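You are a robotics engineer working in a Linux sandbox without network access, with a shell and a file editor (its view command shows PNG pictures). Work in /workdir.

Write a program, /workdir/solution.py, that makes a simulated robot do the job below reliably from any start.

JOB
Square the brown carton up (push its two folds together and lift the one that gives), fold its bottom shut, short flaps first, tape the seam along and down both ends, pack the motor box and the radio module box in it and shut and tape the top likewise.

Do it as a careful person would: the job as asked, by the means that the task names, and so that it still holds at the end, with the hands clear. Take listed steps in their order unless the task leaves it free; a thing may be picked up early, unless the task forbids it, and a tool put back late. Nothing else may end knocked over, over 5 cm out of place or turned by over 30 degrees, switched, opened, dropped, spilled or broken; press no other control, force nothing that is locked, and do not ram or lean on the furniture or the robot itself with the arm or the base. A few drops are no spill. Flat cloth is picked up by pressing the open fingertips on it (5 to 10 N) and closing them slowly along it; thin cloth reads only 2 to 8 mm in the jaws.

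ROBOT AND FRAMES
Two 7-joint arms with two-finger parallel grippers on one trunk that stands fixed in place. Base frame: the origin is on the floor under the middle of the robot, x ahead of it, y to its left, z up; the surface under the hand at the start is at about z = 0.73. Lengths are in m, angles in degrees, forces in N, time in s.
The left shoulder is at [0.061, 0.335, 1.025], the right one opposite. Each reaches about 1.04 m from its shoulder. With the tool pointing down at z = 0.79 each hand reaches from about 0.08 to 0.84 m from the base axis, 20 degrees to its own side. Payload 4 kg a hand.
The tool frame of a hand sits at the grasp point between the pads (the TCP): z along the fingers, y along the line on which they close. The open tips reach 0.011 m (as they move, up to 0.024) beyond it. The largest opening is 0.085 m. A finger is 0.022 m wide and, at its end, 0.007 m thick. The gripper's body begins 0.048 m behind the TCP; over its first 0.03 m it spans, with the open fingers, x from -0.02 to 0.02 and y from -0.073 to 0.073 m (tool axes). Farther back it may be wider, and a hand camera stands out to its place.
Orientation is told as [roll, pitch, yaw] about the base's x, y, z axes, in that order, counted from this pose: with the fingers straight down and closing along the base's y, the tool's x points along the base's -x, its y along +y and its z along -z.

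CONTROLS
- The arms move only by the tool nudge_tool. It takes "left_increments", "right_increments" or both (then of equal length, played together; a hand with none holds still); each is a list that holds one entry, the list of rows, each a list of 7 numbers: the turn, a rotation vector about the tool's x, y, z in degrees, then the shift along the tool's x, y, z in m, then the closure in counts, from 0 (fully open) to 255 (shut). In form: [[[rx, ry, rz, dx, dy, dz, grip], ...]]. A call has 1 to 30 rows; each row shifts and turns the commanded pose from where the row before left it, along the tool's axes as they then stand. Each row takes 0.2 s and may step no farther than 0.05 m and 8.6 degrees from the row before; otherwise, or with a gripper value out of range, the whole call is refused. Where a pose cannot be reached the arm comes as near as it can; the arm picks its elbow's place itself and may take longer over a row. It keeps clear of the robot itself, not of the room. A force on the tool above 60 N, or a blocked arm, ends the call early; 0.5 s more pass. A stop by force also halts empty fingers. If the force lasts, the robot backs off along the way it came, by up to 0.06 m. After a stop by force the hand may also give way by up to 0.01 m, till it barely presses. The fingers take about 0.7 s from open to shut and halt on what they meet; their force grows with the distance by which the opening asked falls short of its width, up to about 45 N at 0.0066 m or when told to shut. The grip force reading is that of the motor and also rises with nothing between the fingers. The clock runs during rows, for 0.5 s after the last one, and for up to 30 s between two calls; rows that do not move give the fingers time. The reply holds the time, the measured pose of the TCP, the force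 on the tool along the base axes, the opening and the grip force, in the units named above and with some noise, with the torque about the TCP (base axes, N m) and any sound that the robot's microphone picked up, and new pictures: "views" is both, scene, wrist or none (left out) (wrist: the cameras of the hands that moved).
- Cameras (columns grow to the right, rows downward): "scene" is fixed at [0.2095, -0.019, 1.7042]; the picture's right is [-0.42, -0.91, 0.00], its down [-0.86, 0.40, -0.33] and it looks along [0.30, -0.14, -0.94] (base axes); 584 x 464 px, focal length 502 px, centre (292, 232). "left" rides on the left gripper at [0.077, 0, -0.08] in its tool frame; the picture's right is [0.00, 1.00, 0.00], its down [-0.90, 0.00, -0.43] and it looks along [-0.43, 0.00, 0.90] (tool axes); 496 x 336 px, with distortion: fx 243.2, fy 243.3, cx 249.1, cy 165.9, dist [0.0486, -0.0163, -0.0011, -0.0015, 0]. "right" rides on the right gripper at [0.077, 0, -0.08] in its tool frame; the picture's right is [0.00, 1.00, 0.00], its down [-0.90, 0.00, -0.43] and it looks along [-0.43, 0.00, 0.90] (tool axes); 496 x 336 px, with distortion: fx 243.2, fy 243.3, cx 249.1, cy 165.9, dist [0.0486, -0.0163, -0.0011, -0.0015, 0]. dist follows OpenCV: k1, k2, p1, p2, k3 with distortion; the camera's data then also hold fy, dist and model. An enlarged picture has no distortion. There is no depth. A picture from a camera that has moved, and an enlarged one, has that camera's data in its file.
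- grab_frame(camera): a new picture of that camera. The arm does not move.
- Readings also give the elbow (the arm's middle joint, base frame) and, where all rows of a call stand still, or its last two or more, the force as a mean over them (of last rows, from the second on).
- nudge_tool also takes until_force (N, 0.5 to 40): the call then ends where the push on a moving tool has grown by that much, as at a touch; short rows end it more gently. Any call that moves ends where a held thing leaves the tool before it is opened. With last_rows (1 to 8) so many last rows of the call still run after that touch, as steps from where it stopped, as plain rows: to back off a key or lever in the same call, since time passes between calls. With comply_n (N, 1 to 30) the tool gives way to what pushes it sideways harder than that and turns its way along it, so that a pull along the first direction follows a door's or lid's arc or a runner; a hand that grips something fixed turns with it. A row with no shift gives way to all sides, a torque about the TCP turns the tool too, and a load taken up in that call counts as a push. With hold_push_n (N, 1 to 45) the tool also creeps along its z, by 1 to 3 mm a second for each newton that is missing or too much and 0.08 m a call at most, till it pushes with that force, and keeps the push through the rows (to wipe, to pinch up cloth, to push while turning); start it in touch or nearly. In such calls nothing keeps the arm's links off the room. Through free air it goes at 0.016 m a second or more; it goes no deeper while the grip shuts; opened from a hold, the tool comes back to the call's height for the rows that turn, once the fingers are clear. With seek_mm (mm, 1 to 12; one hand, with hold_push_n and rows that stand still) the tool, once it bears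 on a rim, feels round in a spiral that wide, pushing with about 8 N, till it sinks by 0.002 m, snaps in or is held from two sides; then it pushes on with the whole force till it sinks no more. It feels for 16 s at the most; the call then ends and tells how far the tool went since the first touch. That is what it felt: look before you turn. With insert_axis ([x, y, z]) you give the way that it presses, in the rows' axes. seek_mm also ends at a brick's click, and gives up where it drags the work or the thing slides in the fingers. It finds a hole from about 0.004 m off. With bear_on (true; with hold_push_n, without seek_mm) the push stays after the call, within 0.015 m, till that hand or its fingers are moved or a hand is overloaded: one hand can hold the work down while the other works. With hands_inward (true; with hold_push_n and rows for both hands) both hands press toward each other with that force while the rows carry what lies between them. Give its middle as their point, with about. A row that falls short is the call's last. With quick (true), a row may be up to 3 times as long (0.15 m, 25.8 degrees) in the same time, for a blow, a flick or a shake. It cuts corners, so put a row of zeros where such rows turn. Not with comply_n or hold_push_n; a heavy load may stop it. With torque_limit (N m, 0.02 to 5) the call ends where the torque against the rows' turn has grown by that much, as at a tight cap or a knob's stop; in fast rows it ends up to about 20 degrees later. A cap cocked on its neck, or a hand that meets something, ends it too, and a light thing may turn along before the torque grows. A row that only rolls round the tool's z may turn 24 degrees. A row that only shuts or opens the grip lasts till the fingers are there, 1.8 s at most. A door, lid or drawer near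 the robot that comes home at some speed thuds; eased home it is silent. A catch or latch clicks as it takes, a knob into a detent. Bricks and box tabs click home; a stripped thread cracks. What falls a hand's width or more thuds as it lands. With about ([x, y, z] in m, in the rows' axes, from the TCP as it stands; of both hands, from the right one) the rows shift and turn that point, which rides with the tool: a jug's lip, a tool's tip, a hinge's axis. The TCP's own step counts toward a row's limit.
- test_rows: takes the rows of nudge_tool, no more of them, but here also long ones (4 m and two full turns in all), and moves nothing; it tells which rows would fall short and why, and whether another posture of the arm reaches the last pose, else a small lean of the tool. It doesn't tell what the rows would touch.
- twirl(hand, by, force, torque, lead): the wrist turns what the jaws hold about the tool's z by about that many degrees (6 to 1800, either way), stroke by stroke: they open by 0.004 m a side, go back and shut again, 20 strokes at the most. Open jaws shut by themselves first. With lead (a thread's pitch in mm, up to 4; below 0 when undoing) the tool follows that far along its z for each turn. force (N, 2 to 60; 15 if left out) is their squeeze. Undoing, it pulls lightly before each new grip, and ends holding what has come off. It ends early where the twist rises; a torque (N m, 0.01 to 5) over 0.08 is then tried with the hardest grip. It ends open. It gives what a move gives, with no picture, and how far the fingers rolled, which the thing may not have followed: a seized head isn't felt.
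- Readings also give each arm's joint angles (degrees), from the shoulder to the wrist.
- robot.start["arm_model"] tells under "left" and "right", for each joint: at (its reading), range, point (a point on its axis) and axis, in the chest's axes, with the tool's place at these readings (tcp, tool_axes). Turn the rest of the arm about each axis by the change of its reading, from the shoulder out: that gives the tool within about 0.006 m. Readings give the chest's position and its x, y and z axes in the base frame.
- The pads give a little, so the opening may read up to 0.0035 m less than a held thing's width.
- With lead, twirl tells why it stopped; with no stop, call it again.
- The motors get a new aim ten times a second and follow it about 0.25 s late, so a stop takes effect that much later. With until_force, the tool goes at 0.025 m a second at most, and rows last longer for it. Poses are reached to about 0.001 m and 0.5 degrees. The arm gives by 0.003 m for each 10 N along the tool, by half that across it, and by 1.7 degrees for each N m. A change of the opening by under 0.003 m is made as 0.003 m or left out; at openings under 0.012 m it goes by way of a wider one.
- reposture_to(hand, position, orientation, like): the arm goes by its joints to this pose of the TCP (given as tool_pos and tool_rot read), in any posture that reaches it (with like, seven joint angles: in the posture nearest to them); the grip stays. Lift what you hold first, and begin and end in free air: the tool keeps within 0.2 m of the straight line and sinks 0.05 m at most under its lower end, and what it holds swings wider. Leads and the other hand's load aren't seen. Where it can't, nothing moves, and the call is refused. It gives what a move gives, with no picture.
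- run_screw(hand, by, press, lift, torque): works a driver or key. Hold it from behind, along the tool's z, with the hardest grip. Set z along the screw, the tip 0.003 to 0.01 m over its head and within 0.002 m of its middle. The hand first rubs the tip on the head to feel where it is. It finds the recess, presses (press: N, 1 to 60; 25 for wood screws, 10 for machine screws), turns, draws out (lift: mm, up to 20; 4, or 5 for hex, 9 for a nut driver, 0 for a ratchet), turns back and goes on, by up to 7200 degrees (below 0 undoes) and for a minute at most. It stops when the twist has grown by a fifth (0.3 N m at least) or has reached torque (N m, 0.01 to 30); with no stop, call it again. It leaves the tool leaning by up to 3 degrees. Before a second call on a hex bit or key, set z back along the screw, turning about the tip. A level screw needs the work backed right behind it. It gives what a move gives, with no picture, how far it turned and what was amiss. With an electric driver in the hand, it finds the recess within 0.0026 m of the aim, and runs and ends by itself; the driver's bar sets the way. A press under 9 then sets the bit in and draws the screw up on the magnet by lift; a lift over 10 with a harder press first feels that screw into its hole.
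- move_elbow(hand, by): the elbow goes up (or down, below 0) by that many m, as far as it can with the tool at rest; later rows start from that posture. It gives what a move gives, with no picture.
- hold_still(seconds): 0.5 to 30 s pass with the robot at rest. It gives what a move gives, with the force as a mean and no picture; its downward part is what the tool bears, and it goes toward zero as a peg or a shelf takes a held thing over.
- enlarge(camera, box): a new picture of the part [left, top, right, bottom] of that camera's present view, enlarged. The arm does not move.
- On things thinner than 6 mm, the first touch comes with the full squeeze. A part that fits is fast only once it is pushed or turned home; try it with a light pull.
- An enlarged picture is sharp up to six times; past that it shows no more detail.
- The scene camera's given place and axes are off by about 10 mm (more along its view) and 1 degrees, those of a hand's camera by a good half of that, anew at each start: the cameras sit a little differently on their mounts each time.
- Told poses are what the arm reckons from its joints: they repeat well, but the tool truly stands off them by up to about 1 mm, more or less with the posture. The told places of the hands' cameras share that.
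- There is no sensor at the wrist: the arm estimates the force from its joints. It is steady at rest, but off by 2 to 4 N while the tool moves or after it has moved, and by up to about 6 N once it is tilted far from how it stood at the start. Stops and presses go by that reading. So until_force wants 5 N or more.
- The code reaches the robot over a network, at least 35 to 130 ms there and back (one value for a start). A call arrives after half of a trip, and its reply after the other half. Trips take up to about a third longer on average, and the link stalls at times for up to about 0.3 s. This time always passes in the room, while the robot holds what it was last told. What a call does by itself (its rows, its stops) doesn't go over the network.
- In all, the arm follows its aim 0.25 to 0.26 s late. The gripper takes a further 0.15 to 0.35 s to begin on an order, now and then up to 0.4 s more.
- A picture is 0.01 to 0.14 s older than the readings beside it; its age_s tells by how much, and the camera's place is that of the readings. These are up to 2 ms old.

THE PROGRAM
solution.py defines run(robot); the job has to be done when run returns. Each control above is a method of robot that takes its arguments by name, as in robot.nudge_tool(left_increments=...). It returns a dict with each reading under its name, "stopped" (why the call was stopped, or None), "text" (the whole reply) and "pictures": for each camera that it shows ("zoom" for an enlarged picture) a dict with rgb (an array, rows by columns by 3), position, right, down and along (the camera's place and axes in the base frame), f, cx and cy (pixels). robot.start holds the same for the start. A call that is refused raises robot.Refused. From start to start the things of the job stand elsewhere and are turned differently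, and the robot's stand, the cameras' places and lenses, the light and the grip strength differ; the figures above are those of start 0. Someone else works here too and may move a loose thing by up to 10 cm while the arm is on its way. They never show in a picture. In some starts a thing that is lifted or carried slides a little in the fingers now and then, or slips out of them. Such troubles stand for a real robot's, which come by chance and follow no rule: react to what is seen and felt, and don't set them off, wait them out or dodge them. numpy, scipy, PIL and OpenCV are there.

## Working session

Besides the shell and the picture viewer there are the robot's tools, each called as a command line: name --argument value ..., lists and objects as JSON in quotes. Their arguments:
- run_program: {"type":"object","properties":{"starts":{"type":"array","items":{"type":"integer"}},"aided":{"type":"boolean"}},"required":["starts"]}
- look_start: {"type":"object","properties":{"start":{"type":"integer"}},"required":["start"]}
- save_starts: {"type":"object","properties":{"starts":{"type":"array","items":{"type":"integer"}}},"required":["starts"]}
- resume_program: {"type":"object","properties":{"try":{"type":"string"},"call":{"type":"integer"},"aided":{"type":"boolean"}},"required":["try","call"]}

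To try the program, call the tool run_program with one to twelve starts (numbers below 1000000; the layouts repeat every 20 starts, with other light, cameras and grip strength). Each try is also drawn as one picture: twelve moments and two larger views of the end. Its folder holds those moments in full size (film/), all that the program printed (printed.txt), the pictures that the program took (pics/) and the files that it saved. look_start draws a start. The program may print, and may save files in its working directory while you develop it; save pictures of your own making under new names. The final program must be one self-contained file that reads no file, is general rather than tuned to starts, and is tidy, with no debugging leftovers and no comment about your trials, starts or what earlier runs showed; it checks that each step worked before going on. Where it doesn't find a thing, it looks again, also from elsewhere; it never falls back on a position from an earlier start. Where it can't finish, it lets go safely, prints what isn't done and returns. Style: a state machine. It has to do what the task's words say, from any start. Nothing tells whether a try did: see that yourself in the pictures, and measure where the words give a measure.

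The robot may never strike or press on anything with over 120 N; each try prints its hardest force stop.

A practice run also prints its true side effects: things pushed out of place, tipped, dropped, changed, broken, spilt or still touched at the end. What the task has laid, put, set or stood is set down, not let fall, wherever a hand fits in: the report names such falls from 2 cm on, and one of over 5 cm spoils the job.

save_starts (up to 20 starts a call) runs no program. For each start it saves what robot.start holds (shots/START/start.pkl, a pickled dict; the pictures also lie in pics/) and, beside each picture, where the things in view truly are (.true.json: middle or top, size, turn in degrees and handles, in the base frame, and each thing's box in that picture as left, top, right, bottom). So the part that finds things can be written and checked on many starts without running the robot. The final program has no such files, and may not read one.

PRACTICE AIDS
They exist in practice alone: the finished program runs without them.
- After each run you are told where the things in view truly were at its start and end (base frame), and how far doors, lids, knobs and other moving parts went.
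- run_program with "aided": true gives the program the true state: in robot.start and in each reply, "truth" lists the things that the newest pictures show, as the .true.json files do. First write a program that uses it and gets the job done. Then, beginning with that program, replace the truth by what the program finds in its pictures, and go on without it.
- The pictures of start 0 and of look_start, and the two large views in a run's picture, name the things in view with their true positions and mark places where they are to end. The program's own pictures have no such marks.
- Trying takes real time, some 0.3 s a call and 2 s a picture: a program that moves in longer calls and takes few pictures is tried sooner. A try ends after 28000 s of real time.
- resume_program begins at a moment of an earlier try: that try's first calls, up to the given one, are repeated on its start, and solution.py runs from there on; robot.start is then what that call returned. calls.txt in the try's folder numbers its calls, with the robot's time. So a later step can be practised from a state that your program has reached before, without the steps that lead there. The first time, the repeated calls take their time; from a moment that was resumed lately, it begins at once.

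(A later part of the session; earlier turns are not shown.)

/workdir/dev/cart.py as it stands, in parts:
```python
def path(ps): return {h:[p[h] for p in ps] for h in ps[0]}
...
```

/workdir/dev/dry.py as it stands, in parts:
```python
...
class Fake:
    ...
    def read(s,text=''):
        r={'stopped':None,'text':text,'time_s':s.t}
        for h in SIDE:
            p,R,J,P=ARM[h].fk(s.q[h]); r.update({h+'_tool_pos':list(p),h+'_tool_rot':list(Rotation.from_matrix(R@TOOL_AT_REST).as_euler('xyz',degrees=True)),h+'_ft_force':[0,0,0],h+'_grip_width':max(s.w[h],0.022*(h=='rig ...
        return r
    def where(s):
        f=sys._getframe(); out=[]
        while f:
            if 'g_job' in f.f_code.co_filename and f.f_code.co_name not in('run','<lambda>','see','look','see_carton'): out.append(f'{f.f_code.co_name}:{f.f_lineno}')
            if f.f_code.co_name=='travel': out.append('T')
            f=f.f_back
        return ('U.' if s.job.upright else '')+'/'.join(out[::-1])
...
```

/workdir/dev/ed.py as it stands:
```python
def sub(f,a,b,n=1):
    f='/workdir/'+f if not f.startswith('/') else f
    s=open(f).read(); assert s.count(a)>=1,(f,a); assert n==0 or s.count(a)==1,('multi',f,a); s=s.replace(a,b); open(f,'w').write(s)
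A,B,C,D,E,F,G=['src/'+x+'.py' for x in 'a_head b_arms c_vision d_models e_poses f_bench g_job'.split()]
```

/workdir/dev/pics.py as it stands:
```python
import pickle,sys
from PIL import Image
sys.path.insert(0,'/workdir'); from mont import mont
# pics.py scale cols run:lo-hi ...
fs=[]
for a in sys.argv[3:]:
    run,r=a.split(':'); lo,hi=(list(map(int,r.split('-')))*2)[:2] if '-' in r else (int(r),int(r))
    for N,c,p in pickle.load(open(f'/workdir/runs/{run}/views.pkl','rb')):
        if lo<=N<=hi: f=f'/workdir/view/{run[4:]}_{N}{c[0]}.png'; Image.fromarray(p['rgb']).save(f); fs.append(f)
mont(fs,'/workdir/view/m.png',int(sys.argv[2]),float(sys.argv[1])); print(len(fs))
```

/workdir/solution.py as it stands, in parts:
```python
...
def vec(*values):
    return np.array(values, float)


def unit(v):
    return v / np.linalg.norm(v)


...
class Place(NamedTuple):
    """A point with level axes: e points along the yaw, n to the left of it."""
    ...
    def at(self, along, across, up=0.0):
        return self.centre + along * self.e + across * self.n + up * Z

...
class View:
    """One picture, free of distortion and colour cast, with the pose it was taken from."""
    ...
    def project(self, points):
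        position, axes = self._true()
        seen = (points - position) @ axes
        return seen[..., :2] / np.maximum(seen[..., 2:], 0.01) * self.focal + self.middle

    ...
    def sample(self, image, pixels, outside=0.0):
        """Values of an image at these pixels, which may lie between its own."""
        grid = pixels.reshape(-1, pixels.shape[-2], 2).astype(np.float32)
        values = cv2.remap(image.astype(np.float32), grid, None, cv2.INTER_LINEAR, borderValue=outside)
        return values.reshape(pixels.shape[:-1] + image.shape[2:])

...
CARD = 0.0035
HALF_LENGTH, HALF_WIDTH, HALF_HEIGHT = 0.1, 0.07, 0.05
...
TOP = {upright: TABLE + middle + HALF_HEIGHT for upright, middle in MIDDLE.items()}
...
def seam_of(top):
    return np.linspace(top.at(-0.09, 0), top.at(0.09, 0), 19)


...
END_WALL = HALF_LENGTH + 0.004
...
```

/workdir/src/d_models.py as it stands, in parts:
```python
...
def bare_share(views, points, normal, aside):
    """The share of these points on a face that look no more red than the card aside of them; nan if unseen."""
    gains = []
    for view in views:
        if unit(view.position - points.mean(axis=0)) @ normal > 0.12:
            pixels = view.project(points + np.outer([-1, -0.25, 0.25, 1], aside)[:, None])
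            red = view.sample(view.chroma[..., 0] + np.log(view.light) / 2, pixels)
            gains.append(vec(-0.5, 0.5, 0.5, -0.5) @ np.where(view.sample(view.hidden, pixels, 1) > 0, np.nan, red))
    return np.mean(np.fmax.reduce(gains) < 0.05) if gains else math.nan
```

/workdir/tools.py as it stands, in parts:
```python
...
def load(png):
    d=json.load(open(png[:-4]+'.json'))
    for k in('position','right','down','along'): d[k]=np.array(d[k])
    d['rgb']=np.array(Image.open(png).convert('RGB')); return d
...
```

View /workdir/view/m.png

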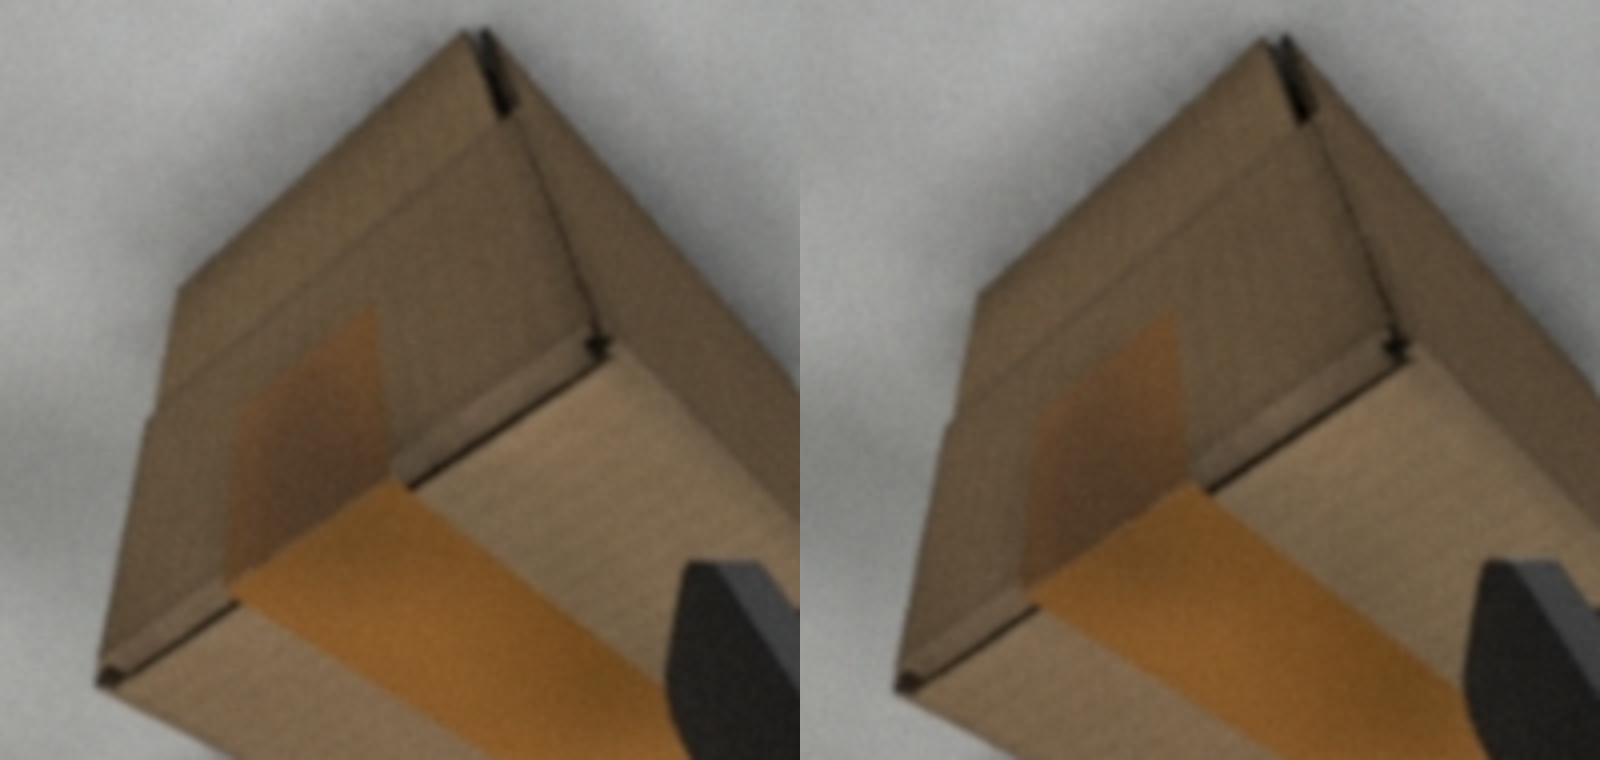

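```bash
cd /workdir && grep -n "^class View" -A95 src/c_vision.py
```

```text
35:class View:
36-    """One picture, free of distortion and colour cast, with the pose it was taken from."""
37-
38-    def __init__(self, picture, camera):
39-        self.camera = camera
40-        self.focal = vec(picture["f"], picture.get("fy", picture["f"]))
41-        self.middle = vec(picture["cx"], picture["cy"]) - 0.5
42-        self.position = vec(*picture["position"])
43-        self.axes = frame(vec(*picture["along"]), vec(*picture["right"]))
44-        matrix = np.vstack([np.column_stack([np.diag(self.focal), self.middle]), Z])
45-        rgb = cv2.undistort(picture["rgb"], matrix, vec(*picture.get("dist", [0] * 5)))
46-        self.rgb = (rgb.astype(np.float32) + 4) / camera.white
47-        self.size = vec(*rgb.shape[1::-1])
48-        smooth = cv2.GaussianBlur(self.rgb, (0, 0), 0.8)
49-        self.chroma = -np.diff(np.log(smooth), axis=2)
50-        self.light = smooth.mean(axis=2)
51-        fingers = (np.abs(self.chroma).max(axis=2) < 0.14) & (self.light < 0.5)
52-        fingers[:int(0.58 * len(rgb))] = False
53-        self.hidden = cv2.dilate((fingers | (rgb.max(axis=2) == 0)).astype(np.uint8), np.ones((5, 5)))
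54-
55-    def mask(self, colours):
56-        found = np.zeros(self.light.shape, bool)
57-        for colour in colours:
58-            low, high = np.transpose(COLOURS[colour])
59-            found |= ((self.chroma > low) & (self.chroma < high)).all(axis=2)
60-        found = cv2.morphologyEx((found & (self.light > 0.1)).astype(np.uint8), cv2.MORPH_OPEN, np.ones((3, 3)))
61-        if colours[0] in LABELLED:
62-            for contour in contours_of(found):
63-                cv2.fillConvexPoly(found, cv2.convexHull(contour), 1)
64-        return found
65-
66-    def _true(self):
67-        error = self.camera.error
68-        return self.position + self.axes @ error[:3], turned(self.axes, error[3:6])
69-
70-    def project(self, points):
71-        position, axes = self._true()
72-        seen = (points - position) @ axes
73-        return seen[..., :2] / np.maximum(seen[..., 2:], 0.01) * self.focal + self.middle
74-
75-    def rays(self, pixels):
76-        position, axes = self._true()
77-        return position, np.column_stack([(pixels - self.middle) / self.focal, np.ones(len(pixels))]) @ axes.T
78-
79-    def on_level(self, pixels, z):
80-        position, rays = self.rays(pixels)
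81-        return position + rays * (z - position[2]) / np.minimum(rays[:, 2:], -0.01)
82-
83-    def sample(self, image, pixels, outside=0.0):
84-        """Values of an image at these pixels, which may lie between its own."""
85-        grid = pixels.reshape(-1, pixels.shape[-2], 2).astype(np.float32)
86-        values = cv2.remap(image.astype(np.float32), grid, None, cv2.INTER_LINEAR, borderValue=outside)
87-        return values.reshape(pixels.shape[:-1] + image.shape[2:])
88-
89-    def silhouette(self, solids):
90-        cover = np.zeros(self.light.shape, np.uint8)
91-        for solid in solids:
92-            pixels = np.round(self.project(solid).clip(-3000, 3000) * 16).astype(np.int32)
93-            cv2.fillConvexPoly(cover, cv2.convexHull(pixels), 1, shift=4)
94-        return cover
95-
96-    def patches(self, colours, z):
97-        """Middle and area, on the level z, of each patch of these colours, largest first."""
98-        found = []
99-        for contour in contours_of(self.mask(colours)):
100-            rim = self.on_level(contour[:, 0].astype(float), z)[:, :2].astype(np.float32)
101-            moments = cv2.moments(rim)
102-            if moments["m00"] > 1e-4 and np.abs(rim).max() < 1.3:
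103-                found.append(Patch(moments["m00"], vec(moments["m10"] / moments["m00"],
104-                                                       moments["m01"] / moments["m00"], z), rim))
105-        return sorted(found, key=lambda patch: -patch.area)
106-
107-
108-class Patch(NamedTuple):
109-    area: float
110-    middle: np.ndarray
111-    rim: np.ndarray
112-
113-
114-class Outline:
115-    """Points on the outline of convex solids in one view, each tied to two of their corners."""
116-
117-    def __init__(self, view, solids, spacing=4.0):
118-        self.view = view
119-        ends, shares, normals, first = [], [], [], 0
120-        for solid in solids:
121-            pixels = view.project(solid).clip(-3000, 3000)
122-            hull = cv2.convexHull(pixels.astype(np.float32), returnPoints=False)[:, 0]
123-            for start, end in zip(hull, np.roll(hull, -1)):
124-                edge = pixels[end] - pixels[start]
125-                count = round(min(np.linalg.norm(edge), 600) / spacing)
126-                if count:
127-                    ends += [(first + start, first + end)] * count
128-                    shares += list((np.arange(count) + 0.5) / count)
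129-                    normals += [unit(vec(edge[1], -edge[0]))] * count
130-            first += len(solid)
```

```bash
cd /workdir && cat > dev/t_bare.py <<'E'
import pickle,sys,glob,re,numpy as np
sys.path.insert(0,'/workdir')
import solution as S
from solution import *
import solution
def terms(views,points,normal,aside):
    out=[]
    for view in views:
        if unit(view.position - points.mean(axis=0)) @ normal > 0.12:
            px=view.project(points + np.outer([-1, -0.25, 0.25, 1], aside)[:, None])
            hid=view.sample(view.hidden,px,1)>0
            g=lambda im: vec(-0.5,0.5,0.5,-0.5)@np.where(hid,np.nan,view.sample(im,px))
            out.append((g(view.chroma[...,0]),g(view.chroma[...,1]),g(np.log(view.light))))
    return np.array(out)
data=[]
for d in sorted(sum((glob.glob(f'/workdir/runs/{r}_start*') for r in sys.argv[1:]),[])):
    try: vs=pickle.load(open(d+'/views.pkl','rb'))
    except Exception: continue
    ns=sorted(int(f.split('_')[-1][:-4]) for f in glob.glob(d+'/job_*.pkl'))
    log=open(d+'/log.txt').read()
    for i,n in enumerate(ns):
        j=pickle.load(open(f'{d}/job_{n}.pkl','rb'))
        if j['state']!='check_tape': continue
        hi=ns[i+1] if i+1<len(ns) else 9999
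        views=[(N,View(p,j['cameras'][c])) for N,c,p in vs if n<N<=hi]
        m=[x for x in re.finditer(r'\[(\d+)\] saw [a-z ]+\[\s*(\S+)\s+(\S+?)\s*\] (\S+)',log) if n<int(x[1])<=hi]
        if not m: continue
        m=m[-1]; top=Place(vec(float(m[2]),float(m[3]),TOP[j['upright']]),float(m[4]))
        views=[v for N,v in views if N>int(m[1])]
        if not views: continue
        leg=np.linspace(top.at(0,0,-0.01),top.at(0,0,-0.036),8)
        low=np.linspace(top.at(0,0,-0.068),top.at(0,0,-0.09),8)
        for tag,pts,nm,asd in [('seam',seam_of(top),Z,0.048*top.n)]+[('end',leg+END_WALL*e,e,0.048*top.n) for e in (top.e,-top.e)]+[('low',low+END_WALL*e,e,0.048*top.n) for e in (top.e,-top.e)]+[('side',leg+(HALF_WIDTH+CARD)*e,e,0.048*top.e) for e in (top.n,-top.n)]:
            t=terms(views,pts,nm,asd)
            if len(t): data.append((d[14:],n,tag,t))
pickle.dump(data,open('/tmp/bare.pkl','wb')); print(len(data))
E
python3 dev/t_bare.py 08* 09* && cat > /tmp/b2.py <<'E'
import pickle,numpy as np,warnings
warnings.simplefilter('ignore')
data=pickle.load(open('/tmp/bare.pkl','rb'))
M={'now':lambda t:t[:,0]+t[:,2]/2,'red':lambda t:t[:,0],'pos':lambda t:t[:,0]+np.maximum(t[:,2],0)/2,'abs':lambda t:t[:,0]+np.abs(t[:,2])/2,'abs4':lambda t:t[:,0]+np.maximum(t[:,2]/2,-t[:,2]/4)}
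for k,f in M.items():
    print(k)
    for tag in ('seam','end','low','side'):
        v=[(np.nanpercentile(np.fmax.reduce(f(t)),10,method='higher' if tag=='seam' else 'lower'),d,n) for d,n,g,t in data if g==tag and not np.isnan(t).all()]
        v.sort(); a=np.array([x[0] for x in v])
        print('  ',tag,len(a),np.nanpercentile(a,[0,2,5,25,50,75,95,98,100]).round(3),[(d,n,round(x,2)) for x,d,n in v[:5]] if tag in('seam','end') else '')
E
python3 /tmp/b2.py
```

```text
Traceback (most recent call last):
  File "/workdir/dev/t_bare.py", line 22, in <module>
    j=pickle.load(open(f'{d}/job_{n}.pkl','rb'))
EOFError: Ran out of input
python3.13: can't open file '/tmp/b2.py': [Errno 2] No such file or directory
```

```bash
cd /workdir && python3 - <<'E'
s=open('dev/t_bare.py').read()
s=s.replace("        j=pickle.load(open(f'{d}/job_{n}.pkl','rb'))\n","        try: j=pickle.load(open(f'{d}/job_{n}.pkl','rb'))\n        except Exception: continue\n")
open('dev/t_bare.py','w').write(s)
E
cat > /tmp/b2.py <<'E'
import pickle,numpy as np,warnings
warnings.simplefilter('ignore')
data=pickle.load(open('/tmp/bare.pkl','rb'))
M={'now':lambda t:t[:,0]+t[:,2]/2,'red':lambda t:t[:,0],'pos':lambda t:t[:,0]+np.maximum(t[:,2],0)/2,'abs':lambda t:t[:,0]+np.abs(t[:,2])/2,'abs4':lambda t:t[:,0]+np.maximum(t[:,2]/2,-t[:,2]/4)}
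for k,f in M.items():
    print(k)
    for tag in ('seam','end','low','side'):
        v=[(np.nanpercentile(np.fmax.reduce(f(t)),10,method='higher' if tag=='seam' else 'lower'),d,n) for d,n,g,t in data if g==tag and not np.isnan(t).all()]
        v.sort(); a=np.array([x[0] for x in v])
        print('  ',tag,len(a),np.nanpercentile(a,[0,2,5,25,50,75,95,98,100]).round(3),[(d,n,round(float(x),2)) for x,d,n in v[:6]] if tag in('seam','end') else '')
E
python3 dev/t_bare.py 08? 09? && python3 /tmp/b2.py
```

```text
513
now
   seam 80 [0.011 0.071 0.077 0.111 0.123 0.131 0.139 0.143 0.144] [('082_start29', 290, 0.01), ('087_start57', 295, 0.07), ('093_start78', 372, 0.07), ('093_start79', 303, 0.08), ('087_start50', 352, 0.08), ('084_start21', 397, 0.08)]
   end 152 [-0.01   0.089  0.1    0.123  0.132  0.144  0.167  0.176  0.181] [('093_start78', 372, -0.01), ('093_start78', 495, 0.0), ('093_start72', 309, 0.08), ('084_start20', 572, 0.09), ('084_start27', 360, 0.09), ('089_start47', 300, 0.09)]
   low 151 [-0.045 -0.029 -0.023 -0.009  0.103  0.132  0.158  0.167  0.193] 
   side 125 [-0.044 -0.033 -0.029 -0.017 -0.012 -0.005  0.003  0.004  0.005] 
red
   seam 80 [-0.002  0.095  0.126  0.191  0.196  0.199  0.205  0.206  0.21 ] [('082_start29', 290, -0.0), ('084_start28', 357, 0.08), ('089_start48', 356, 0.11), ('087_start43', 313, 0.12), ('084_start21', 397, 0.13), ('082_start25', 311, 0.15)]
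   end 152 [-0.025 -0.001  0.01   0.097  0.118  0.129  0.143  0.149  0.17 ] [('082_start25', 311, -0.03), ('093_start78', 666, -0.01), ('087_start45', 321, -0.01), ('084_start28', 608, -0.0), ('087_start43', 566, 0.0), ('093_start70', 291, 0.01)]
   low 151 [-0.029 -0.02  -0.013 -0.005  0.014  0.096  0.109  0.111  0.119] 
   side 125 [-0.026 -0.021 -0.019 -0.013 -0.008 -0.006 -0.002 -0.001  0.001] 
pos
   seam 80 [0.011 0.135 0.146 0.191 0.196 0.199 0.205 0.206 0.21 ] [('082_start29', 290, 0.01), ('084_start28', 357, 0.13), ('089_start48', 356, 0.14), ('084_start21', 397, 0.14), ('087_start43', 313, 0.15), ('082_start25', 311, 0.15)]
   end 152 [0.089 0.099 0.11  0.126 0.135 0.146 0.17  0.176 0.181] [('093_start72', 309, 0.09), ('084_start20', 572, 0.09), ('093_start78', 372, 0.1), ('093_start71', 567, 0.1), ('089_start47', 300, 0.11), ('087_start44', 553, 0.11)]
   low 151 [-0.025 -0.016 -0.013 -0.002  0.103  0.132  0.158  0.167  0.193] 
   side 125 [-0.026 -0.019 -0.017 -0.01  -0.006 -0.003  0.004  0.004  0.006] 
abs
   seam 80 [0.011 0.135 0.154 0.245 0.252 0.261 0.27  0.275 0.277] [('082_start29', 290, 0.01), ('084_start28', 357, 0.13), ('089_start48', 356, 0.14), ('087_start43', 313, 0.15), ('084_start21', 397, 0.15), ('082_start25', 311, 0.19)]
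   end 152 [0.089 0.107 0.114 0.128 0.137 0.148 0.176 0.181 0.193] [('084_start20', 572, 0.09), ('093_start72', 309, 0.1), ('093_start71', 567, 0.1), ('087_start44', 553, 0.11), ('084_start32', 292, 0.11), ('082_start36', 280, 0.11)]
   low 151 [-0.016 -0.016 -0.007  0.001  0.107  0.133  0.16   0.167  0.193] 
   side 125 [-0.018 -0.017 -0.015 -0.008 -0.004  0.001  0.005  0.006  0.011] 
abs4
   seam 80 [0.011 0.135 0.146 0.221 0.225 0.232 0.238 0.24  0.242] [('082_start29', 290, 0.01), ('084_start28', 357, 0.13), ('089_start48', 356, 0.14), ('084_start21', 397, 0.15), ('087_start43', 313, 0.15), ('082_start25', 311, 0.17)]
   end 152 [0.089 0.107 0.114 0.127 0.136 0.148 0.17  0.177 0.182] [('084_start20', 572, 0.09), ('093_start72', 309, 0.09), ('093_start71', 567, 0.1), ('087_start44', 553, 0.11), ('084_start32', 292, 0.11), ('082_start36', 280, 0.11)]
   low 151 [-0.016 -0.016 -0.008 -0.     0.103  0.133  0.159  0.167  0.193] 
   side 125 [-0.02  -0.017 -0.016 -0.009 -0.005 -0.001  0.004  0.005  0.008] 
```

```bash
cd /workdir && python3 - <<'E'
exec(open('/workdir/dev/ed.py').read())
sub(D,'''    """The share of these points on a face that look no more red than the card aside of them; nan if unseen."""
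''','''    """The share of these points on a face that look no redder or shinier than the card aside; nan if unseen."""
''')
sub(D,'''            red = view.sample(view.chroma[..., 0] + np.log(view.light) / 2, pixels)
            gains.append(vec(-0.5, 0.5, 0.5, -0.5) @ np.where(view.sample(view.hidden, pixels, 1) > 0, np.nan, red))
''','''            red, shine = (vec(-0.5, 0.5, 0.5, -0.5) @ view.sample(image, pixels)
                          for image in (view.chroma[..., 0], np.log(view.light)))
            gains.append(np.where(view.sample(view.hidden, pixels, 1).any(axis=0), np.nan, red + shine.clip(0) / 2))
''')
E
sed -n '/pack the boxes/,/fold the short/p' runs/093_start76/log.txt | cut -c1-230; echo; sed -n '/pack the boxes/,/fold the short/p' runs/093_start73/log.txt | cut -c1-230; sed -n 153,166p runs/093_start78/log.txt | cut -c1-250
```

```text
pack the boxes
   [364] t=615 [0, 35, 0, 67, -29, 93, -61] [11, 37, 0, 64, -32, 87, -72]
   [367] saw upright carton [0.48 0.06] 13.9 [90.  2.  0.  3.  1.] q=0.91 moved 0 err [-0.5 -0.4] -0.1 BBF90 BTF1 BW90 FBF90 FTF1 LBF90 LTF0 LW90 RBF90 RTF0 RW90 (0.3s)
   inside {} {'motor box': array([212., 268.,  20.]), 'radio module box': array([240., 385.,  16.])}
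   [377] saw motor box [0.62  0.372] -0.4 [] q=1.00 moved 2 err [-1.1  1.2] -0.4  (0.1s)
   [380] saw motor box [0.62 0.37] 0.3 [] q=0.83 moved 3 err [-1.1 -1.3] 0.3  (0.1s)
      [382] confirm motor box 69/69
      [385] confirm motor box 115/117
      [388] NUDGED folded orange t-shirt [-2.  1.  0.]
      [388] heard: thud
      [388] stop: stopped in row 3 (left hand): the held thing left the tool; the commanded pose is now the measured one
      at [('pack', 1752), ('travel', 286), ('sweep', 270)] (array([0.619, 0.37 , 0.972]), [-2, 37, 4, 67, -2, 75, 5]) (array([ 0.575, -0.104,  1.082]), [7, 43, 0, 44, -31, 104, -72])
setback: a thing slipped out of the fingers
pack the boxes
   [395] t=654 [-8, 11, -2, 90, 0, 77, 35] [-12, 12, -7, 90, 1, 77, 34]
   [399] saw upright carton [0.48 0.06] 13.9 [90.  2.  0.  3.  1.] q=0.91 moved 0 err [-0.1 -0.3] -0.1 BBF90 BTF1 BW90 FBF90 FTF1 LBF90 LTF0 LW90 RBF90 RTF0 RW90 (0.3s)
   inside {} {'motor box': array([202., 327.,  20.]), 'radio module box': array([239., 385.,  16.])}
   [408] saw motor box [0.595 0.429] -33.3 [] q=0.73 moved 62 err [-3.1  2.7] -0.3  (0.4s)
   [414] saw motor box [0.599 0.427] -34.2 [] q=0.74 moved 4 err [1.1 1.4] -1.2  (0.3s)
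   [417] saw motor box [0.599 0.426] -33.5 [] q=0.77 moved 2 err [ 0.7 -0.2] -0.5  (0.5s)
      [419] confirm motor box 54/54
      [421] lower l lag [3. 1. 6.] F [1. 1. 6.]
      [422] confirm motor box 85/85
pack the boxes
   [430] t=703 [-10, 28, -7, 95, 3, 38, 1] [7, 43, 0, 43, -31, 104, -72]
   [434] saw upright carton [0.479 0.06 ] 13.8 [90.  2. -0.  3.  1.] q=0.93 moved 1 err [-0.7 -0.4] -0.2 BBF90 BTF1 BW90 FBF90 FTF1 LBF90 LTF0 LW90 RBF90 RTF0 RW90 (0.2s)
   inside {} {'motor box': array([213., 268.,  20.]), 'radio module box': array([240., 386.,  16.])}
   [444] saw motor box [0.62  0.373] -0.6 [] q=1.00 moved 2 err [-1.8  1.6] -0.6  (0.1s)
   [447] saw motor box [0.621 0.37 ] 0.6 [] q=0.86 moved 3 err [-1.1 -0.9] 0.6  (0.1s)
      [449] confirm motor box 69/69
      [452] confirm motor box 118/119
      [454] stop: stopped in row 4 (left hand): the held thing left the tool; the commanded pose is now the measured one
      at [('pack', 1746), ('pick_box', 1426), ('rise', 325)] (array([0.622, 0.371, 0.86 ]), [-6, 44, -4, 76, 3, 59, 1]) (array([ 0.575, -0.105,  1.083]), [7, 43, 0, 44, -31, 103, -72])
setback: a thing slipped out of the fingers
pack the boxes
   [461] t=743 [-15, 12, -11, 90, 2, 77, 33] [-12, 11, -8, 90, 1, 77, 34]
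   [465] saw upright carton [0.48 0.06] 13.8 [90.  3.  0.  3.  1.] q=0.90 moved 0 err [-0.2 -0.3] -0.2 BBF90 BTF1 BW90 FBF90 FTF1 LBF90 LTF0 LW90 RBF90 RTF0 RW90 (0.3s)
   inside {} {'motor box': array([210., 265.,  20.]), 'radio module box': array([239., 386.,  16.])}
   [475] saw motor box [0.618 0.369] 4.4 [] q=1.00 moved 4 err [-1.6  1.2] -0.6  (0.1s)
   [479] saw motor box [0.619 0.367] 5.8 [] q=0.86 moved 3 err [-0.7 -1.3] 0.8  (0.1s)
      [481] confirm motor box 69/69
      [484] confirm motor box 121/121
      [486] stop: stopped in row 4 (left hand): the held thing left the tool; the commanded pose is now the measured one
      at [('pack', 1746), ('pick_box', 1426), ('rise', 325)] (array([0.619, 0.368, 0.857]), [-1, 43, 4, 77, -3, 59, 0]) (array([ 0.574, -0.103,  1.082]), [7, 43, -1, 44, -30, 103, -72])
setback: a thing slipped out of the fingers
pack the boxes
   [493] t=784 [-8, 11, -3, 90, 0, 77, 35] [-13, 12, -9, 90, 1, 77, 34]
   [497] saw upright carton [0.479 0.06 ] 13.9 [90.  2.  0.  3.  1.] q=0.90 moved 0 err [-0.5 -0.5] -0.1 BBF90 BTF1 BW90 FBF90 FTF1 LBF90 LTF0 LW90 RBF90 RTF0 RW90 (0.2s)
   inside {} {'motor box': array([213., 270.,  20.]), 'radio module box': array([240., 385.,  16.])}
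   [506] saw motor box [0.619 0.374] 8.5 [] q=1.00 moved 5 err [-1.5  1.2] -1.5  (0.1s)
   [510] saw motor box [0.62  0.372] 10.3 [] q=0.87 moved 3 err [-0.6 -1.3] 0.3  (0.1s)
      [512] confirm motor box 70/70
      [515] confirm motor box 122/122
      [525] confirm upright carton 168/183
pack the boxes
   [530] t=840 [26, 33, -5, 74, 2, 72, 134] [6, 43, -1, 44, -30, 103, -72]
   [539] saw upright carton [0.479 0.06 ] 13.9 [90.  2.  0.  3.  1.] q=0.92 moved 0 err [-1.  -0.3] -0.1 BBF90 BTF1 BW90 FBF90 FTF1 LBF90 LTF0 LW90 RBF90 RTF0 RW90 (0.2s)
   inside {'motor box': np.float64(0.041725593268723264)} {'motor box': array([41., -0., 27.]), 'radio module box': array([240., 386.,  16.])}
   [549] saw radio module box [0.618 0.493] -0.2 [] q=0.98 moved 3 err [-1.7  1. ] -0.2  (0.1s)
   [552] saw radio module box [0.619 0.491] -1.0 [] q=0.83 moved 2 err [-1.3 -1.2] -1.0  (0.2s)
      [554] confirm radio module box 77/77
      [557] confirm radio module box 128/129
      [563] confirm upright carton 162/183
      [566] stop: stopped in row 7 (left hand): the force on the tool changed by as much as was asked; the commanded pose now lies on the row's line
pack the boxes
   [568] t=898 [33, 25, -5, 87, 2, 66, -52] [6, 43, -1, 44, -30, 103, -72]
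   [576] saw upright carton [0.479 0.06 ] 13.8 [90.  2.  0.  3.  1.] q=0.90 moved 0 err [-0.5 -0.5] -0.2 BBF90 BTF1 BW90 FBF90 FTF1 LBF90 LTF0 LW90 RBF90 RTF0 RW90 (0.2s)
   inside {'motor box': np.float64(0.04100621225275081), 'radio module box': np.float64(-0.04343962708209235)} {'motor box': array([41., -1., 27.]), 'radio module box': array([-44.,  -1.,  23.])}
fold the short flaps

pack the boxes
   [370] t=622 [4, 36, -5, 65, -28, 88, -70] [6, 35, 6, 67, -33, 92, -62]
   [373] saw upright carton [ 0.478 -0.02 ] 14.6 [91.  2.  1.  2.  0.] q=0.90 moved 0 err [ 0.9 -0.5] -0.4 BBF90 BTF1 BW91 FBF90 FTF1 LBF90 LTF0 LW89 RBF90 RTF0 RW89 (0.3s)
   inside {} {'motor box': array([305., 414.,  20.]), 'radio module box': array([275., 297.,  16.])}
   [383] saw motor box [0.669 0.457] -0.3 [] q=1.00 moved 1 err [-0.1  0.5] -0.3  (0.1s)
   [386] saw motor box [0.669 0.458] -0.7 [] q=1.00 moved 0 err [0.2 0.7] -0.7  (0.1s)
      [388] confirm motor box 69/69
      [391] confirm motor box 112/114
      [396] heard: thud
      [396] stop: stopped in row 7 (left hand): the held thing left the tool; the commanded pose is now the measured one
      at [('pack', 1753), ('travel', 286), ('sweep', 270)] (array([0.57 , 0.147, 0.97 ]), [4, 38, -30, 70, 18, 75, 76]) (array([ 0.573, -0.185,  1.082]), [1, 42, 5, 46, -32, 108, -62])
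setback: a thing slipped out of the fingers
pack the boxes
   [403] t=665 [-15, 11, -12, 90, 2, 77, 33] [-9, 11, -4, 90, 0, 77, 35]
   [407] saw upright carton [ 0.478 -0.02 ] 14.5 [91.  2.  1.  3.  0.] q=0.90 moved 0 err [ 1.1 -0.2] -0.5 BBF90 BTF1 BW91 FBF90 FTF1 LBF90 LTF0 LW89 RBF90 RTF0 RW89 (0.3s)
   inside {} {'motor box': array([144., 160.,  20.]), 'radio module box': array([274., 297.,  16.])}
   [417] saw motor box [0.669 0.457] -0.3 [] q=0.00 moved 0 err [ 91.9 286.5] 9.7  (0.2s)
   [433] saw motor box [0.577 0.172] -9.5 [] q=1.00 moved 4 err [0.1 0.9] 0.5  (0.1s)
   [436] saw motor box [0.577 0.172] -10.4 [] q=0.89 moved 0 err [0.2 0.9] -0.4  (0.1s)
      [438] confirm motor box 46/46
      [441] confirm motor box 120/122
      [449] confirm upright carton 48/49
pack the boxes
   [454] t=747 [26, 40, -20, 63, 13, 77, 120] [-12, 11, -7, 90, 1, 77, 34]
   [461] saw upright carton [ 0.478 -0.021] 14.6 [91.  2.  1.  2.  0.] q=0.90 moved 0 err [ 1.3 -0.5] -0.4 BBF90 BTF1 BW91 FBF90 FTF1 LBF90 LTF0 LW89 RBF90 RTF0 RW89 (0.2s)
   inside {'motor box': np.float64(0.0470811343098379)} {'motor box': array([46., -0., 27.]), 'radio module box': array([274., 297.,  16.])}
   [472] saw radio module box [0.669 0.337] 89.4 [] q=0.73 moved 1 err [0.4 0.8] -0.6  (0.5s)
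   [477] saw radio module box [0.669 0.337] 89.6 [] q=0.87 moved 0 err [0.3 0.7] -0.4  (0.2s)
      [479] confirm radio module box 87/87
      [482] confirm radio module box 132/134
      [488] confirm upright carton 164/185
      [491] stop: stopped in row 7 (left hand): the force on the tool changed by as much as was asked; the commanded pose now lies on the row's line
pack the boxes
   [493] t=807 [44, 31, 1, 77, 0, 70, -57] [0, 42, 1, 47, -30, 107, -63]
   [501] saw upright carton [ 0.478 -0.02 ] 14.5 [91.  3.  1.  2.  0.] q=0.91 moved 0 err [ 1.  -0.3] -0.5 BBF90 BTF1 BW91 FBF90 FTF1 LBF90 LTF0 LW89 RBF90 RTF0 RW89 (0.2s)
   inside {'motor box': np.float64(0.04724095293672179), 'radio module box': np.float64(-0.04375818774420267)} {'motor box': array([46., -0., 27.]), 'radio module box': array([-44.,   1.,  23.])}
fold the short flaps
tape the seam
   [522] t=908 [9, 11, 20, 91, -4, 78, 40] [4, 12, 16, 90, -3, 78, 42]
   [528] saw upturned carton [ 0.483 -0.107] 13.5 [89. 87. 80. 85. 78.] q=0.83 moved 0 err [0.3 1.1] 0.5 BBF90 BTF1 BW90 FBF90 FTF1 LBF90 LTF0 LW90 RBF90 RTF0 RW90 (2.4s)
   [535] saw tape gun [ 0.517 -0.651] 14.9 [] q=0.92 moved 1 err [ 3.5 -0.8] -0.1  (0.1s)
      [540] confirm tape gun 136/140
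      [543] confirm tape gun 144/161
      [545] seat [-5.3  1.4  0.5] -12.0 roller [ 0.7  1.4 -0.6] true centre [ 39.8 -17.5  -7.6]
      at [('tape', 1594), ('pick_gun', 1647), ('_guide2', 1886)] (array([0.449, 0.37 , 1.06 ]), [-3, 11, 3, 90, 0, 77, 36]) (array([ 0.381, -0.317,  0.819]), [-10, 46, 3, 98, -17, 73, 37])
setback: a thing slipped out of the fingers
tape the seam
   [556] t=960 [-3, 11, 3, 90, 0, 77, 37] [-4, 11, 1, 90, 0, 77, 36]
   [560] saw upturned carton [ 0.483 -0.107] 13.7 [89. 87. 79. 86. 79.] q=0.81 moved 0 err [0.3 1.2] 0.7 BBF90 BTF1 BW90 FBF90 FTF1 LBF90 LTF0 LW90 RBF90 RW90 (2.4s)
   [567] saw tape gun [ 0.515 -0.652] 14.8 [] q=0.00 moved 0 err [ 161.6 -359.1] 9.8  (0.3s)
   [579] saw tape gun [ 0.355 -0.296] 5.1 [] q=0.82 moved 87 err [ 1.  -2.6] 0.1  (0.4s)
```

```bash
cd /workdir && cat src/b_arms.py; grep -n "BOXES =" -A4 src/*.py
```

```text
# ----------------------------------------------------------------------------------- arms

OPEN, SHUT = 0.0853, 0.0
UPPER_ARM, FOREARM, HAND = 0.4207, 0.3145, 0.3095
NEAREST_WRIST, FARTHEST_WRIST, LEAST_LEAN = 0.27, 0.715, 12
TIGHTEST_WRIST = 0.252  # with the wrist any nearer to the shoulder, the arm throws its elbow out
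TOOL_AT_REST = np.diag([-1.0, 1.0, -1.0])
CAMERA_IN_TOOL = vec(0.077, 0, -0.08)
BACK_AND_UP = unit(Z - X)


class Pose(NamedTuple):
    """The grasp point of a hand, the tool's axes and the opening of the jaws."""
    point: np.ndarray
    axes: np.ndarray
    width: float

    @property
    def wrist(self):
        return self.point - HAND * self.axes[:, 2]

    def distance(self, other):
        """The way between the grasp points, and the way by which the tilt of the tool moves the wrist."""
        return np.linalg.norm(self.point - other.point) + HAND * np.linalg.norm(self.axes[:, 2] - other.axes[:, 2])

    def shifted(self, shift):
        return self._replace(point=self.point + shift)

    def level(self, z):
        return self._replace(point=at_height(self.point, z))

    def opened(self, width):
        return self._replace(width=width)


def fingertip(width):
    """How far the fingertips reach beyond the grasp point at this opening."""
    return math.sqrt(0.057 ** 2 - (width / 2 - 0.006) ** 2) - 0.0327


def leaning(out, lean=0.0):
    """Fingers down, with the camera on the side out and the wrist leaning that way."""
    return frame(-Z * cosd(lean) - out * sind(lean), out)


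def touching(point, normal, axes, width):
    """The pose whose fingertips just touch a surface at this point."""
    stand_off = 0.011 * abs(axes[:, 0] @ normal) + (width / 2 + 0.007) * abs(axes[:, 1] @ normal)
    return Pose(point + stand_off * normal - fingertip(width) * axes[:, 2], axes, width)


def viewing(target, out, slant, distance, squint=12):
    """The pose whose camera sees the target, clear of the fingers, from the side out."""
    axes = leaning(out, slant - squint)
    eye = target + distance * (out * sind(slant) + Z * cosd(slant))
    return Pose(eye - axes @ CAMERA_IN_TOOL, axes, OPEN)


def elbow_for(wrist):
    """The highest place of the elbow for a place of the wrist, both counted from the shoulder."""
    reach = np.linalg.norm(wrist, axis=-1, keepdims=True)
    line = wrist / reach
    along = np.clip((UPPER_ARM ** 2 - FOREARM ** 2 + reach ** 2) / (2 * reach), 0, UPPER_ARM)
    return along * line + (Z - line[..., 2:] * line) * np.sqrt((UPPER_ARM ** 2 - along ** 2) / (1 - line[..., 2:] ** 2))


def both(poses_of):
    return {hand: poses_of(hand) for hand in SIDE}


class Arms:
    """Turns poses into rows, follows the robot's replies and plans moves through free air."""

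    def __init__(self, robot):
        self.robot = robot
        self.reading = robot.start
        self.shoulder = both(lambda hand: vec(*robot.start["chest position"])
                             + robot.start["arm_model"][hand]["point"][1])
        self.aim = both(self.measured)
        self.carrying = {}  # for each hand that holds a thing, the pose in which to put it back
        self.astray = set()  # the hands that a stop may have left with other aims than these
        self.heard = []
        self.evasion = lambda hand, pose: 0.0

    def measured(self, hand):
        turn = Rotation.from_euler("xyz", self.reading[hand + "_tool_rot"], degrees=True)
        return Pose(vec(*self.reading[hand + "_tool_pos"]), turn.as_matrix() @ TOOL_AT_REST,
                    self.reading[hand + "_grip_width"])

    def lag(self, hand):
        """How far the hand stands off its aim."""
        return self.measured(hand).point - self.aim[hand].point

    def reach(self, hand, pose):
        return np.linalg.norm(pose.wrist - self.shoulder[hand])

    def within_reach(self, hand, pose):
        """The pose, moved until the arm neither stretches nor folds to its end."""
        wrist = pose.wrist - self.shoulder[hand]
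        return pose.shifted(unit(wrist) * np.clip(np.linalg.norm(wrist), NEAREST_WRIST, FARTHEST_WRIST) - wrist)

    def swung_clear(self, hand, pose, pivot):
        """The pose, turned a little about the pivot where the arm would else fold to its end."""
        lever = np.cross(pose.wrist - pivot, unit(pose.wrist - self.shoulder[hand]))
        angle = math.degrees((TIGHTEST_WRIST - self.reach(hand, pose)) / np.linalg.norm(lever))
        turn = spin(lever, np.clip(angle, 0, 8))
        return Pose(pivot + turn @ (pose.point - pivot), turn @ pose.axes, pose.width)

    def at_ease(self, hand, pose, share=1.0):
        """The pose, moved outward until the upper arm does not stand on end, or by a share of that."""
        wrist = pose.wrist - self.shoulder[hand]
        elbow_out, elbow_up = UPPER_ARM * sind(LEAST_LEAN), UPPER_ARM * cosd(LEAST_LEAN)
        least = elbow_out + math.sqrt(max(0, FOREARM ** 2 - (wrist[2] - elbow_up) ** 2))
        outward = at_height(wrist, 0) * max(0, least / np.linalg.norm(wrist[:2]) - 1)
        return self.within_reach(hand, pose.shifted(share * outward))

    def move(self, paths, step=0.04, turn=8.0, rest=0, touch=None):
        """Take each hand through its poses, in step; tell whether a touch ended the move."""
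        rows = self._rows({hand: path if isinstance(path, list) else [path]
                           for hand, path in paths.items()}, step, turn)
        rows += rows[-1:] * rest
        limits = {"until_force": touch} if touch else {}
        for _ in range(len(rows) + 10):
            self._play(rows[:30], limits)
            stop, aims = self.reading["stopped"], dict(self.aim)
            shortfall = re.search(r"short by ([\d.]+) m and ([\d.]+) degrees", self.reading["text"])
            if not stop and not shortfall:
                rows = rows[30:]
                if not rows:
                    return False
                continue
            self._aim_as_measured(*SIDE)
            self.astray = set(SIDE)
            if not stop:
                if float(shortfall[1]) > 0.012 or float(shortfall[2]) > 5:
                    raise Setback("an arm could not follow its path")
                rows = rows[29:] or rows[-1:]
                if len(rows) == 1:
                    return False
            elif "held thing left" in stop:
                if self.carrying.pop(re.search(r"(left|right) hand", stop)[1], None):
                    raise Setback("a thing slipped out of the fingers")
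                rows = rows[int(re.search(r"row (\d+)", stop)[1]) - 1:]
            elif touch:
                return True
            else:
                raise Setback("an arm was stopped: " + stop)
            rows = self._rows(both(lambda hand: [row.get(hand, aims[hand]) for row in rows]),
                              1.01 * step, 1.01 * turn)
        raise Setback("a move was interrupted again and again")

    def sweep(self, paths, step, turn, rest=0):
        """A long move, made in parts between which the elbows are kept up."""
        rows = self._rows(paths, step, turn)
        rows += rows[-1:] * rest
        for part in np.array_split(range(len(rows)), math.ceil(len(rows) / (7 if step > 0.01 else 12))):
            self.move(paths_of([rows[index] for index in part]), 1.01 * step, 1.01 * turn)
            self.raise_elbows(*paths)

    def grip(self, hand, width):
        self.move({hand: self.aim[hand].opened(width)}, rest=3)
        return self.measured(hand).width

    def travel(self, goals):
        """Go to each goal through free air, rolling the tool the way round that the wrist allows."""
        paths = {}
        for hand, goal in goals.items():
            path = self._way(hand, self.within_reach(hand, goal))
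            needed = vec(*(self.evasion(hand, pose) for pose in path))
            ramps = needed - 0.025 * np.abs(np.arange(len(path)) - np.arange(len(path))[:, None])
            paths[hand] = [self.within_reach(hand, pose.shifted(way * BACK_AND_UP))
                           for pose, way in zip(path, ramps.max(axis=1))]
        self.sweep(paths, step=0.048, turn=8.4)
        for hand in self.astray.intersection(paths):
            self.move({hand: paths[hand][-1]}, rest=2)
            self._aim_as_measured(hand)
            self.move({hand: paths[hand][-1]})
            self.astray.discard(hand)

    def edge_in(self, hand, goal):
        """Travel in short legs and set the elbow upright after each, lest it drift out against a wall."""
        for pose in self._way(hand, goal)[::-4][::-1]:
            self.travel({hand: pose})
            if self.elbow_drift(hand) > 5:
                self.reposture(hand)

    def elbow_drift(self, hand):
        """The angle by which the elbow has swung aside, about the line from its shoulder to its wrist."""
        line = frame(self.aim[hand].wrist - self.shoulder[hand], Z)
        return abs(bearing((vec(*self.reading[hand + "_elbow"]) - self.shoulder[hand]) @ line))

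    def raise_elbows(self, *hands):
        for hand in hands:
            if self.elbow_drift(hand) > 15:
                self.reading = self.robot.move_elbow(hand=hand, by=0.3)

    def tangled(self, hand):
        """Whether the arm has wound itself far from the posture that the moves are planned for."""
        joints = vec(*self.reading[hand + "_joint angles"])
        return joints[1] < -10 or joints[5] < 0 or np.abs(joints[[0, 2]]).max() > 120

    def reposture(self, hand):
        """Bring the arm into the posture that the moves are planned for, with the tool where it is."""
        pose = self.aim[hand]
        self.reading = self.robot.reposture_to(
            hand=hand, position=pose.point.tolist(),
            orientation=Rotation.from_matrix(pose.axes @ TOOL_AT_REST).as_euler("xyz", degrees=True).tolist(),
            like=(self.posture(hand, pose) * np.resize([SIDE[hand], 1], 7)).tolist())

    def rise(self, height, hands=SIDE):
        """Lift the hands straight up, where they are lower than this."""
        self.move({hand: self.within_reach(hand, self.aim[hand].level(max(height, self.aim[hand].point[2])))
                   for hand in hands}, step=0.025)

    def _aim_as_measured(self, *hands):
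        self.aim = self.aim | {hand: self.measured(hand).opened(self.aim[hand].width) for hand in hands}

    def _rows(self, paths, step, turn):
        rows, last = [], {hand: self.aim[hand] for hand in paths}
        for index in range(max(map(len, paths.values()))):
            goal = {hand: path[min(index, len(path) - 1)] for hand, path in paths.items()}
            shifts = {hand: goal[hand].point - last[hand].point for hand in paths}
            turns = {hand: turn_between(last[hand].axes, goal[hand].axes) for hand in paths}
            count = math.ceil(max(0.5, *(np.linalg.norm(shifts[hand]) / step for hand in paths),
                                  *(np.linalg.norm(turns[hand]) / turn for hand in paths)))
            for share in np.arange(1, count + 1) / count:
                rows.append({hand: Pose(last[hand].point + share * shifts[hand],
                                        turned(last[hand].axes, share * turns[hand]),
                                        goal[hand].width) for hand in paths})
            last = goal
        return rows

    def _play(self, rows, limits):
        increments, aim = {hand: [] for hand in rows[0]}, dict(self.aim)
        for row in rows:
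            for hand, pose in row.items():
                last = aim[hand]
                aim[hand] = pose = pose.opened(last.width) if hand in self.carrying else pose
                increments[hand].append(turn_between(last.axes, pose.axes).tolist()
                                        + ((pose.point - last.point) @ last.axes).tolist()
                                        + [int(np.clip(round(255 * (1 - pose.width / OPEN)), 0, 255))])
        self.reading = self.robot.nudge_tool(
            **{hand + "_increments": [steps] for hand, steps in increments.items()}, **limits)
        self.aim = aim
        for sounds in re.findall(r"^heard: (.*)", self.reading["text"], re.M):
            self.heard += sounds.split(", ")

    def posture(self, hand, pose):
        """The joint angles for a pose with the elbow up, counted as for the left arm."""
        wrist = self.within_reach(hand, pose).wrist - self.shoulder[hand]
        elbow = elbow_for(wrist)
        upper, fore = frame(elbow, wrist), frame(wrist - elbow, -elbow)
        tool = pose.axes @ np.diag([-1.0, -1.0, 1.0])
        first, last = zyz_angles(upper), zyz_angles(fore.T @ tool)
        return vec(-first[0], first[1], first[2], np.linalg.norm(turn_between(upper, fore)), *last)

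    def _way(self, hand, goal, count=24):
        start = self.aim[hand]
        axis = np.cross(start.axes[:, 2], goal.axes[:, 2]) + 1e-9 * X
        swing = math.degrees(math.acos(np.clip(start.axes[:, 2] @ goal.axes[:, 2], -1, 1)))
        roll = turn_between(spin(axis, swing) @ start.axes, goal.axes)[2]

        def poses(total_roll, number):
            return [self.at_ease(hand, Pose(
                start.point + share * (goal.point - start.point),
                spin(axis, share * swing) @ start.axes @ spin(Z, share * total_roll), goal.width),
                min(1, 5 * share, 5 - 5 * share)) for share in np.linspace(0, 1, number + 1)]

        rolls = np.unwrap([self.posture(hand, pose)[6] for pose in poses(roll, count)], period=360)
        now = SIDE[hand] * self.reading[hand + "_joint angles"][6]
        end = now + wrap(rolls[0] - now) / 2 + rolls[-1] - rolls[0]
        roll -= 360 * round(end / 360)
        distance = np.linalg.norm(goal.point - start.point)
        return poses(roll, math.ceil(max(1, math.hypot(roll, swing) / 7.9, distance / 0.039)))[1:]


src/d_models.py:11:BOXES = {"motor box": ("blue", (0.056, 0.056, 0.04)),
src/d_models.py-12-         "radio module box": ("green", (0.095, 0.052, 0.032))}
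src/d_models.py-13-# The tape gun's own axes: x along its handle toward the roller, z toward the side that it lies on.
src/d_models.py-14-GUN_GRIP_HEIGHT, GUN_HANDLE_WIDTH = 0.029, 0.02
src/d_models.py-15-ROLL, ROLL_RADIUS = vec(0.083, -0.028, 0), 0.055
```

```bash
cd /workdir && python3 dev/pics.py 0.8 4 093_start76:380-385 093_start76:444-452 093_start76:475-484 093_start76:515-515; sed -n '450,456p;483,488p;514,520p' runs/093_start76/calls.txt; python3 - <<'E'
import pickle,sys
sys.path.insert(0,'/workdir')
import solution
rows=pickle.load(open('/workdir/runs/093_start76/rows.pkl','rb'))
for N,before,rs,q,st in rows:
    if N in (386,387,388,453,454,485,486,516,517):
        print(N,before['left'][0][0].round(3),[ (r['left'][0].round(3).tolist(),round(r['left'][2],4)) for r in rs if 'left' in r][:6],st)
E
```

```text
12
450 726.5 s nudge_tool
451 729.9 s nudge_tool
452 729.9 s grab_frame
453 732.1 s nudge_tool
454 733.6 s nudge_tool
455 735.4 s nudge_tool
456 737.4 s nudge_tool
483 771.0 s nudge_tool
484 771.1 s grab_frame
485 773.1 s nudge_tool
486 774.5 s nudge_tool
487 776.2 s nudge_tool
488 778.3 s nudge_tool
514 811.0 s nudge_tool
515 811.0 s grab_frame
516 813.1 s nudge_tool
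517 814.6 s nudge_tool
518 815.8 s nudge_tool
519 817.5 s nudge_tool
520 819.3 s nudge_tool
386 [0.62  0.37  0.768] [([0.62, 0.37, 0.768], np.float64(0.046)), ([0.62, 0.37, 0.768], np.float64(0.046)), ([0.62, 0.37, 0.768], np.float64(0.046)), ([0.62, 0.37, 0.768], np.float64(0.046))] None
387 [0.62  0.37  0.768] [([0.62, 0.37, 0.79], np.float64(0.046)), ([0.62, 0.37, 0.813], np.float64(0.046)), ([0.62, 0.37, 0.835], np.float64(0.046)), ([0.62, 0.37, 0.858], np.float64(0.046))] None
388 [0.62  0.37  0.858] [([0.62, 0.37, 0.895], np.float64(0.046)), ([0.62, 0.37, 0.933], np.float64(0.046)), ([0.62, 0.37, 0.97], np.float64(0.046))] stopped in row 3 (left hand): the held thing left the tool; the commanded pose is now the measured one
453 [0.621 0.37  0.768] [([0.621, 0.37, 0.768], np.float64(0.046)), ([0.621, 0.37, 0.768], np.float64(0.046)), ([0.621, 0.37, 0.768], np.float64(0.046)), ([0.621, 0.37, 0.768], np.float64(0.046))] None
454 [0.621 0.37  0.768] [([0.621, 0.37, 0.79], np.float64(0.046)), ([0.621, 0.37, 0.813], np.float64(0.046)), ([0.621, 0.37, 0.835], np.float64(0.046)), ([0.621, 0.37, 0.858], np.float64(0.046))] stopped in row 4 (left hand): the held thing left the tool; the commanded pose is now the measured one
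485 [0.619 0.367 0.768] [([0.619, 0.367, 0.768], np.float64(0.046)), ([0.619, 0.367, 0.768], np.float64(0.046)), ([0.619, 0.367, 0.768], np.float64(0.046)), ([0.619, 0.367, 0.768], np.float64(0.046))] None
486 [0.619 0.367 0.768] [([0.619, 0.367, 0.79], np.float64(0.046)), ([0.619, 0.367, 0.813], np.float64(0.046)), ([0.619, 0.367, 0.835], np.float64(0.046)), ([0.619, 0.367, 0.858], np.float64(0.046))] stopped in row 4 (left hand): the held thing left the tool; the commanded pose is now the measured one
516 [0.62  0.372 0.768] [([0.62, 0.372, 0.768], np.float64(0.046)), ([0.62, 0.372, 0.768], np.float64(0.046)), ([0.62, 0.372, 0.768], np.float64(0.046)), ([0.62, 0.372, 0.768], np.float64(0.046))] None
517 [0.62  0.372 0.768] [([0.62, 0.372, 0.79], np.float64(0.046)), ([0.62, 0.372, 0.813], np.float64(0.046)), ([0.62, 0.372, 0.835], np.float64(0.046)), ([0.62, 0.372, 0.858], np.float64(0.046))] None
```

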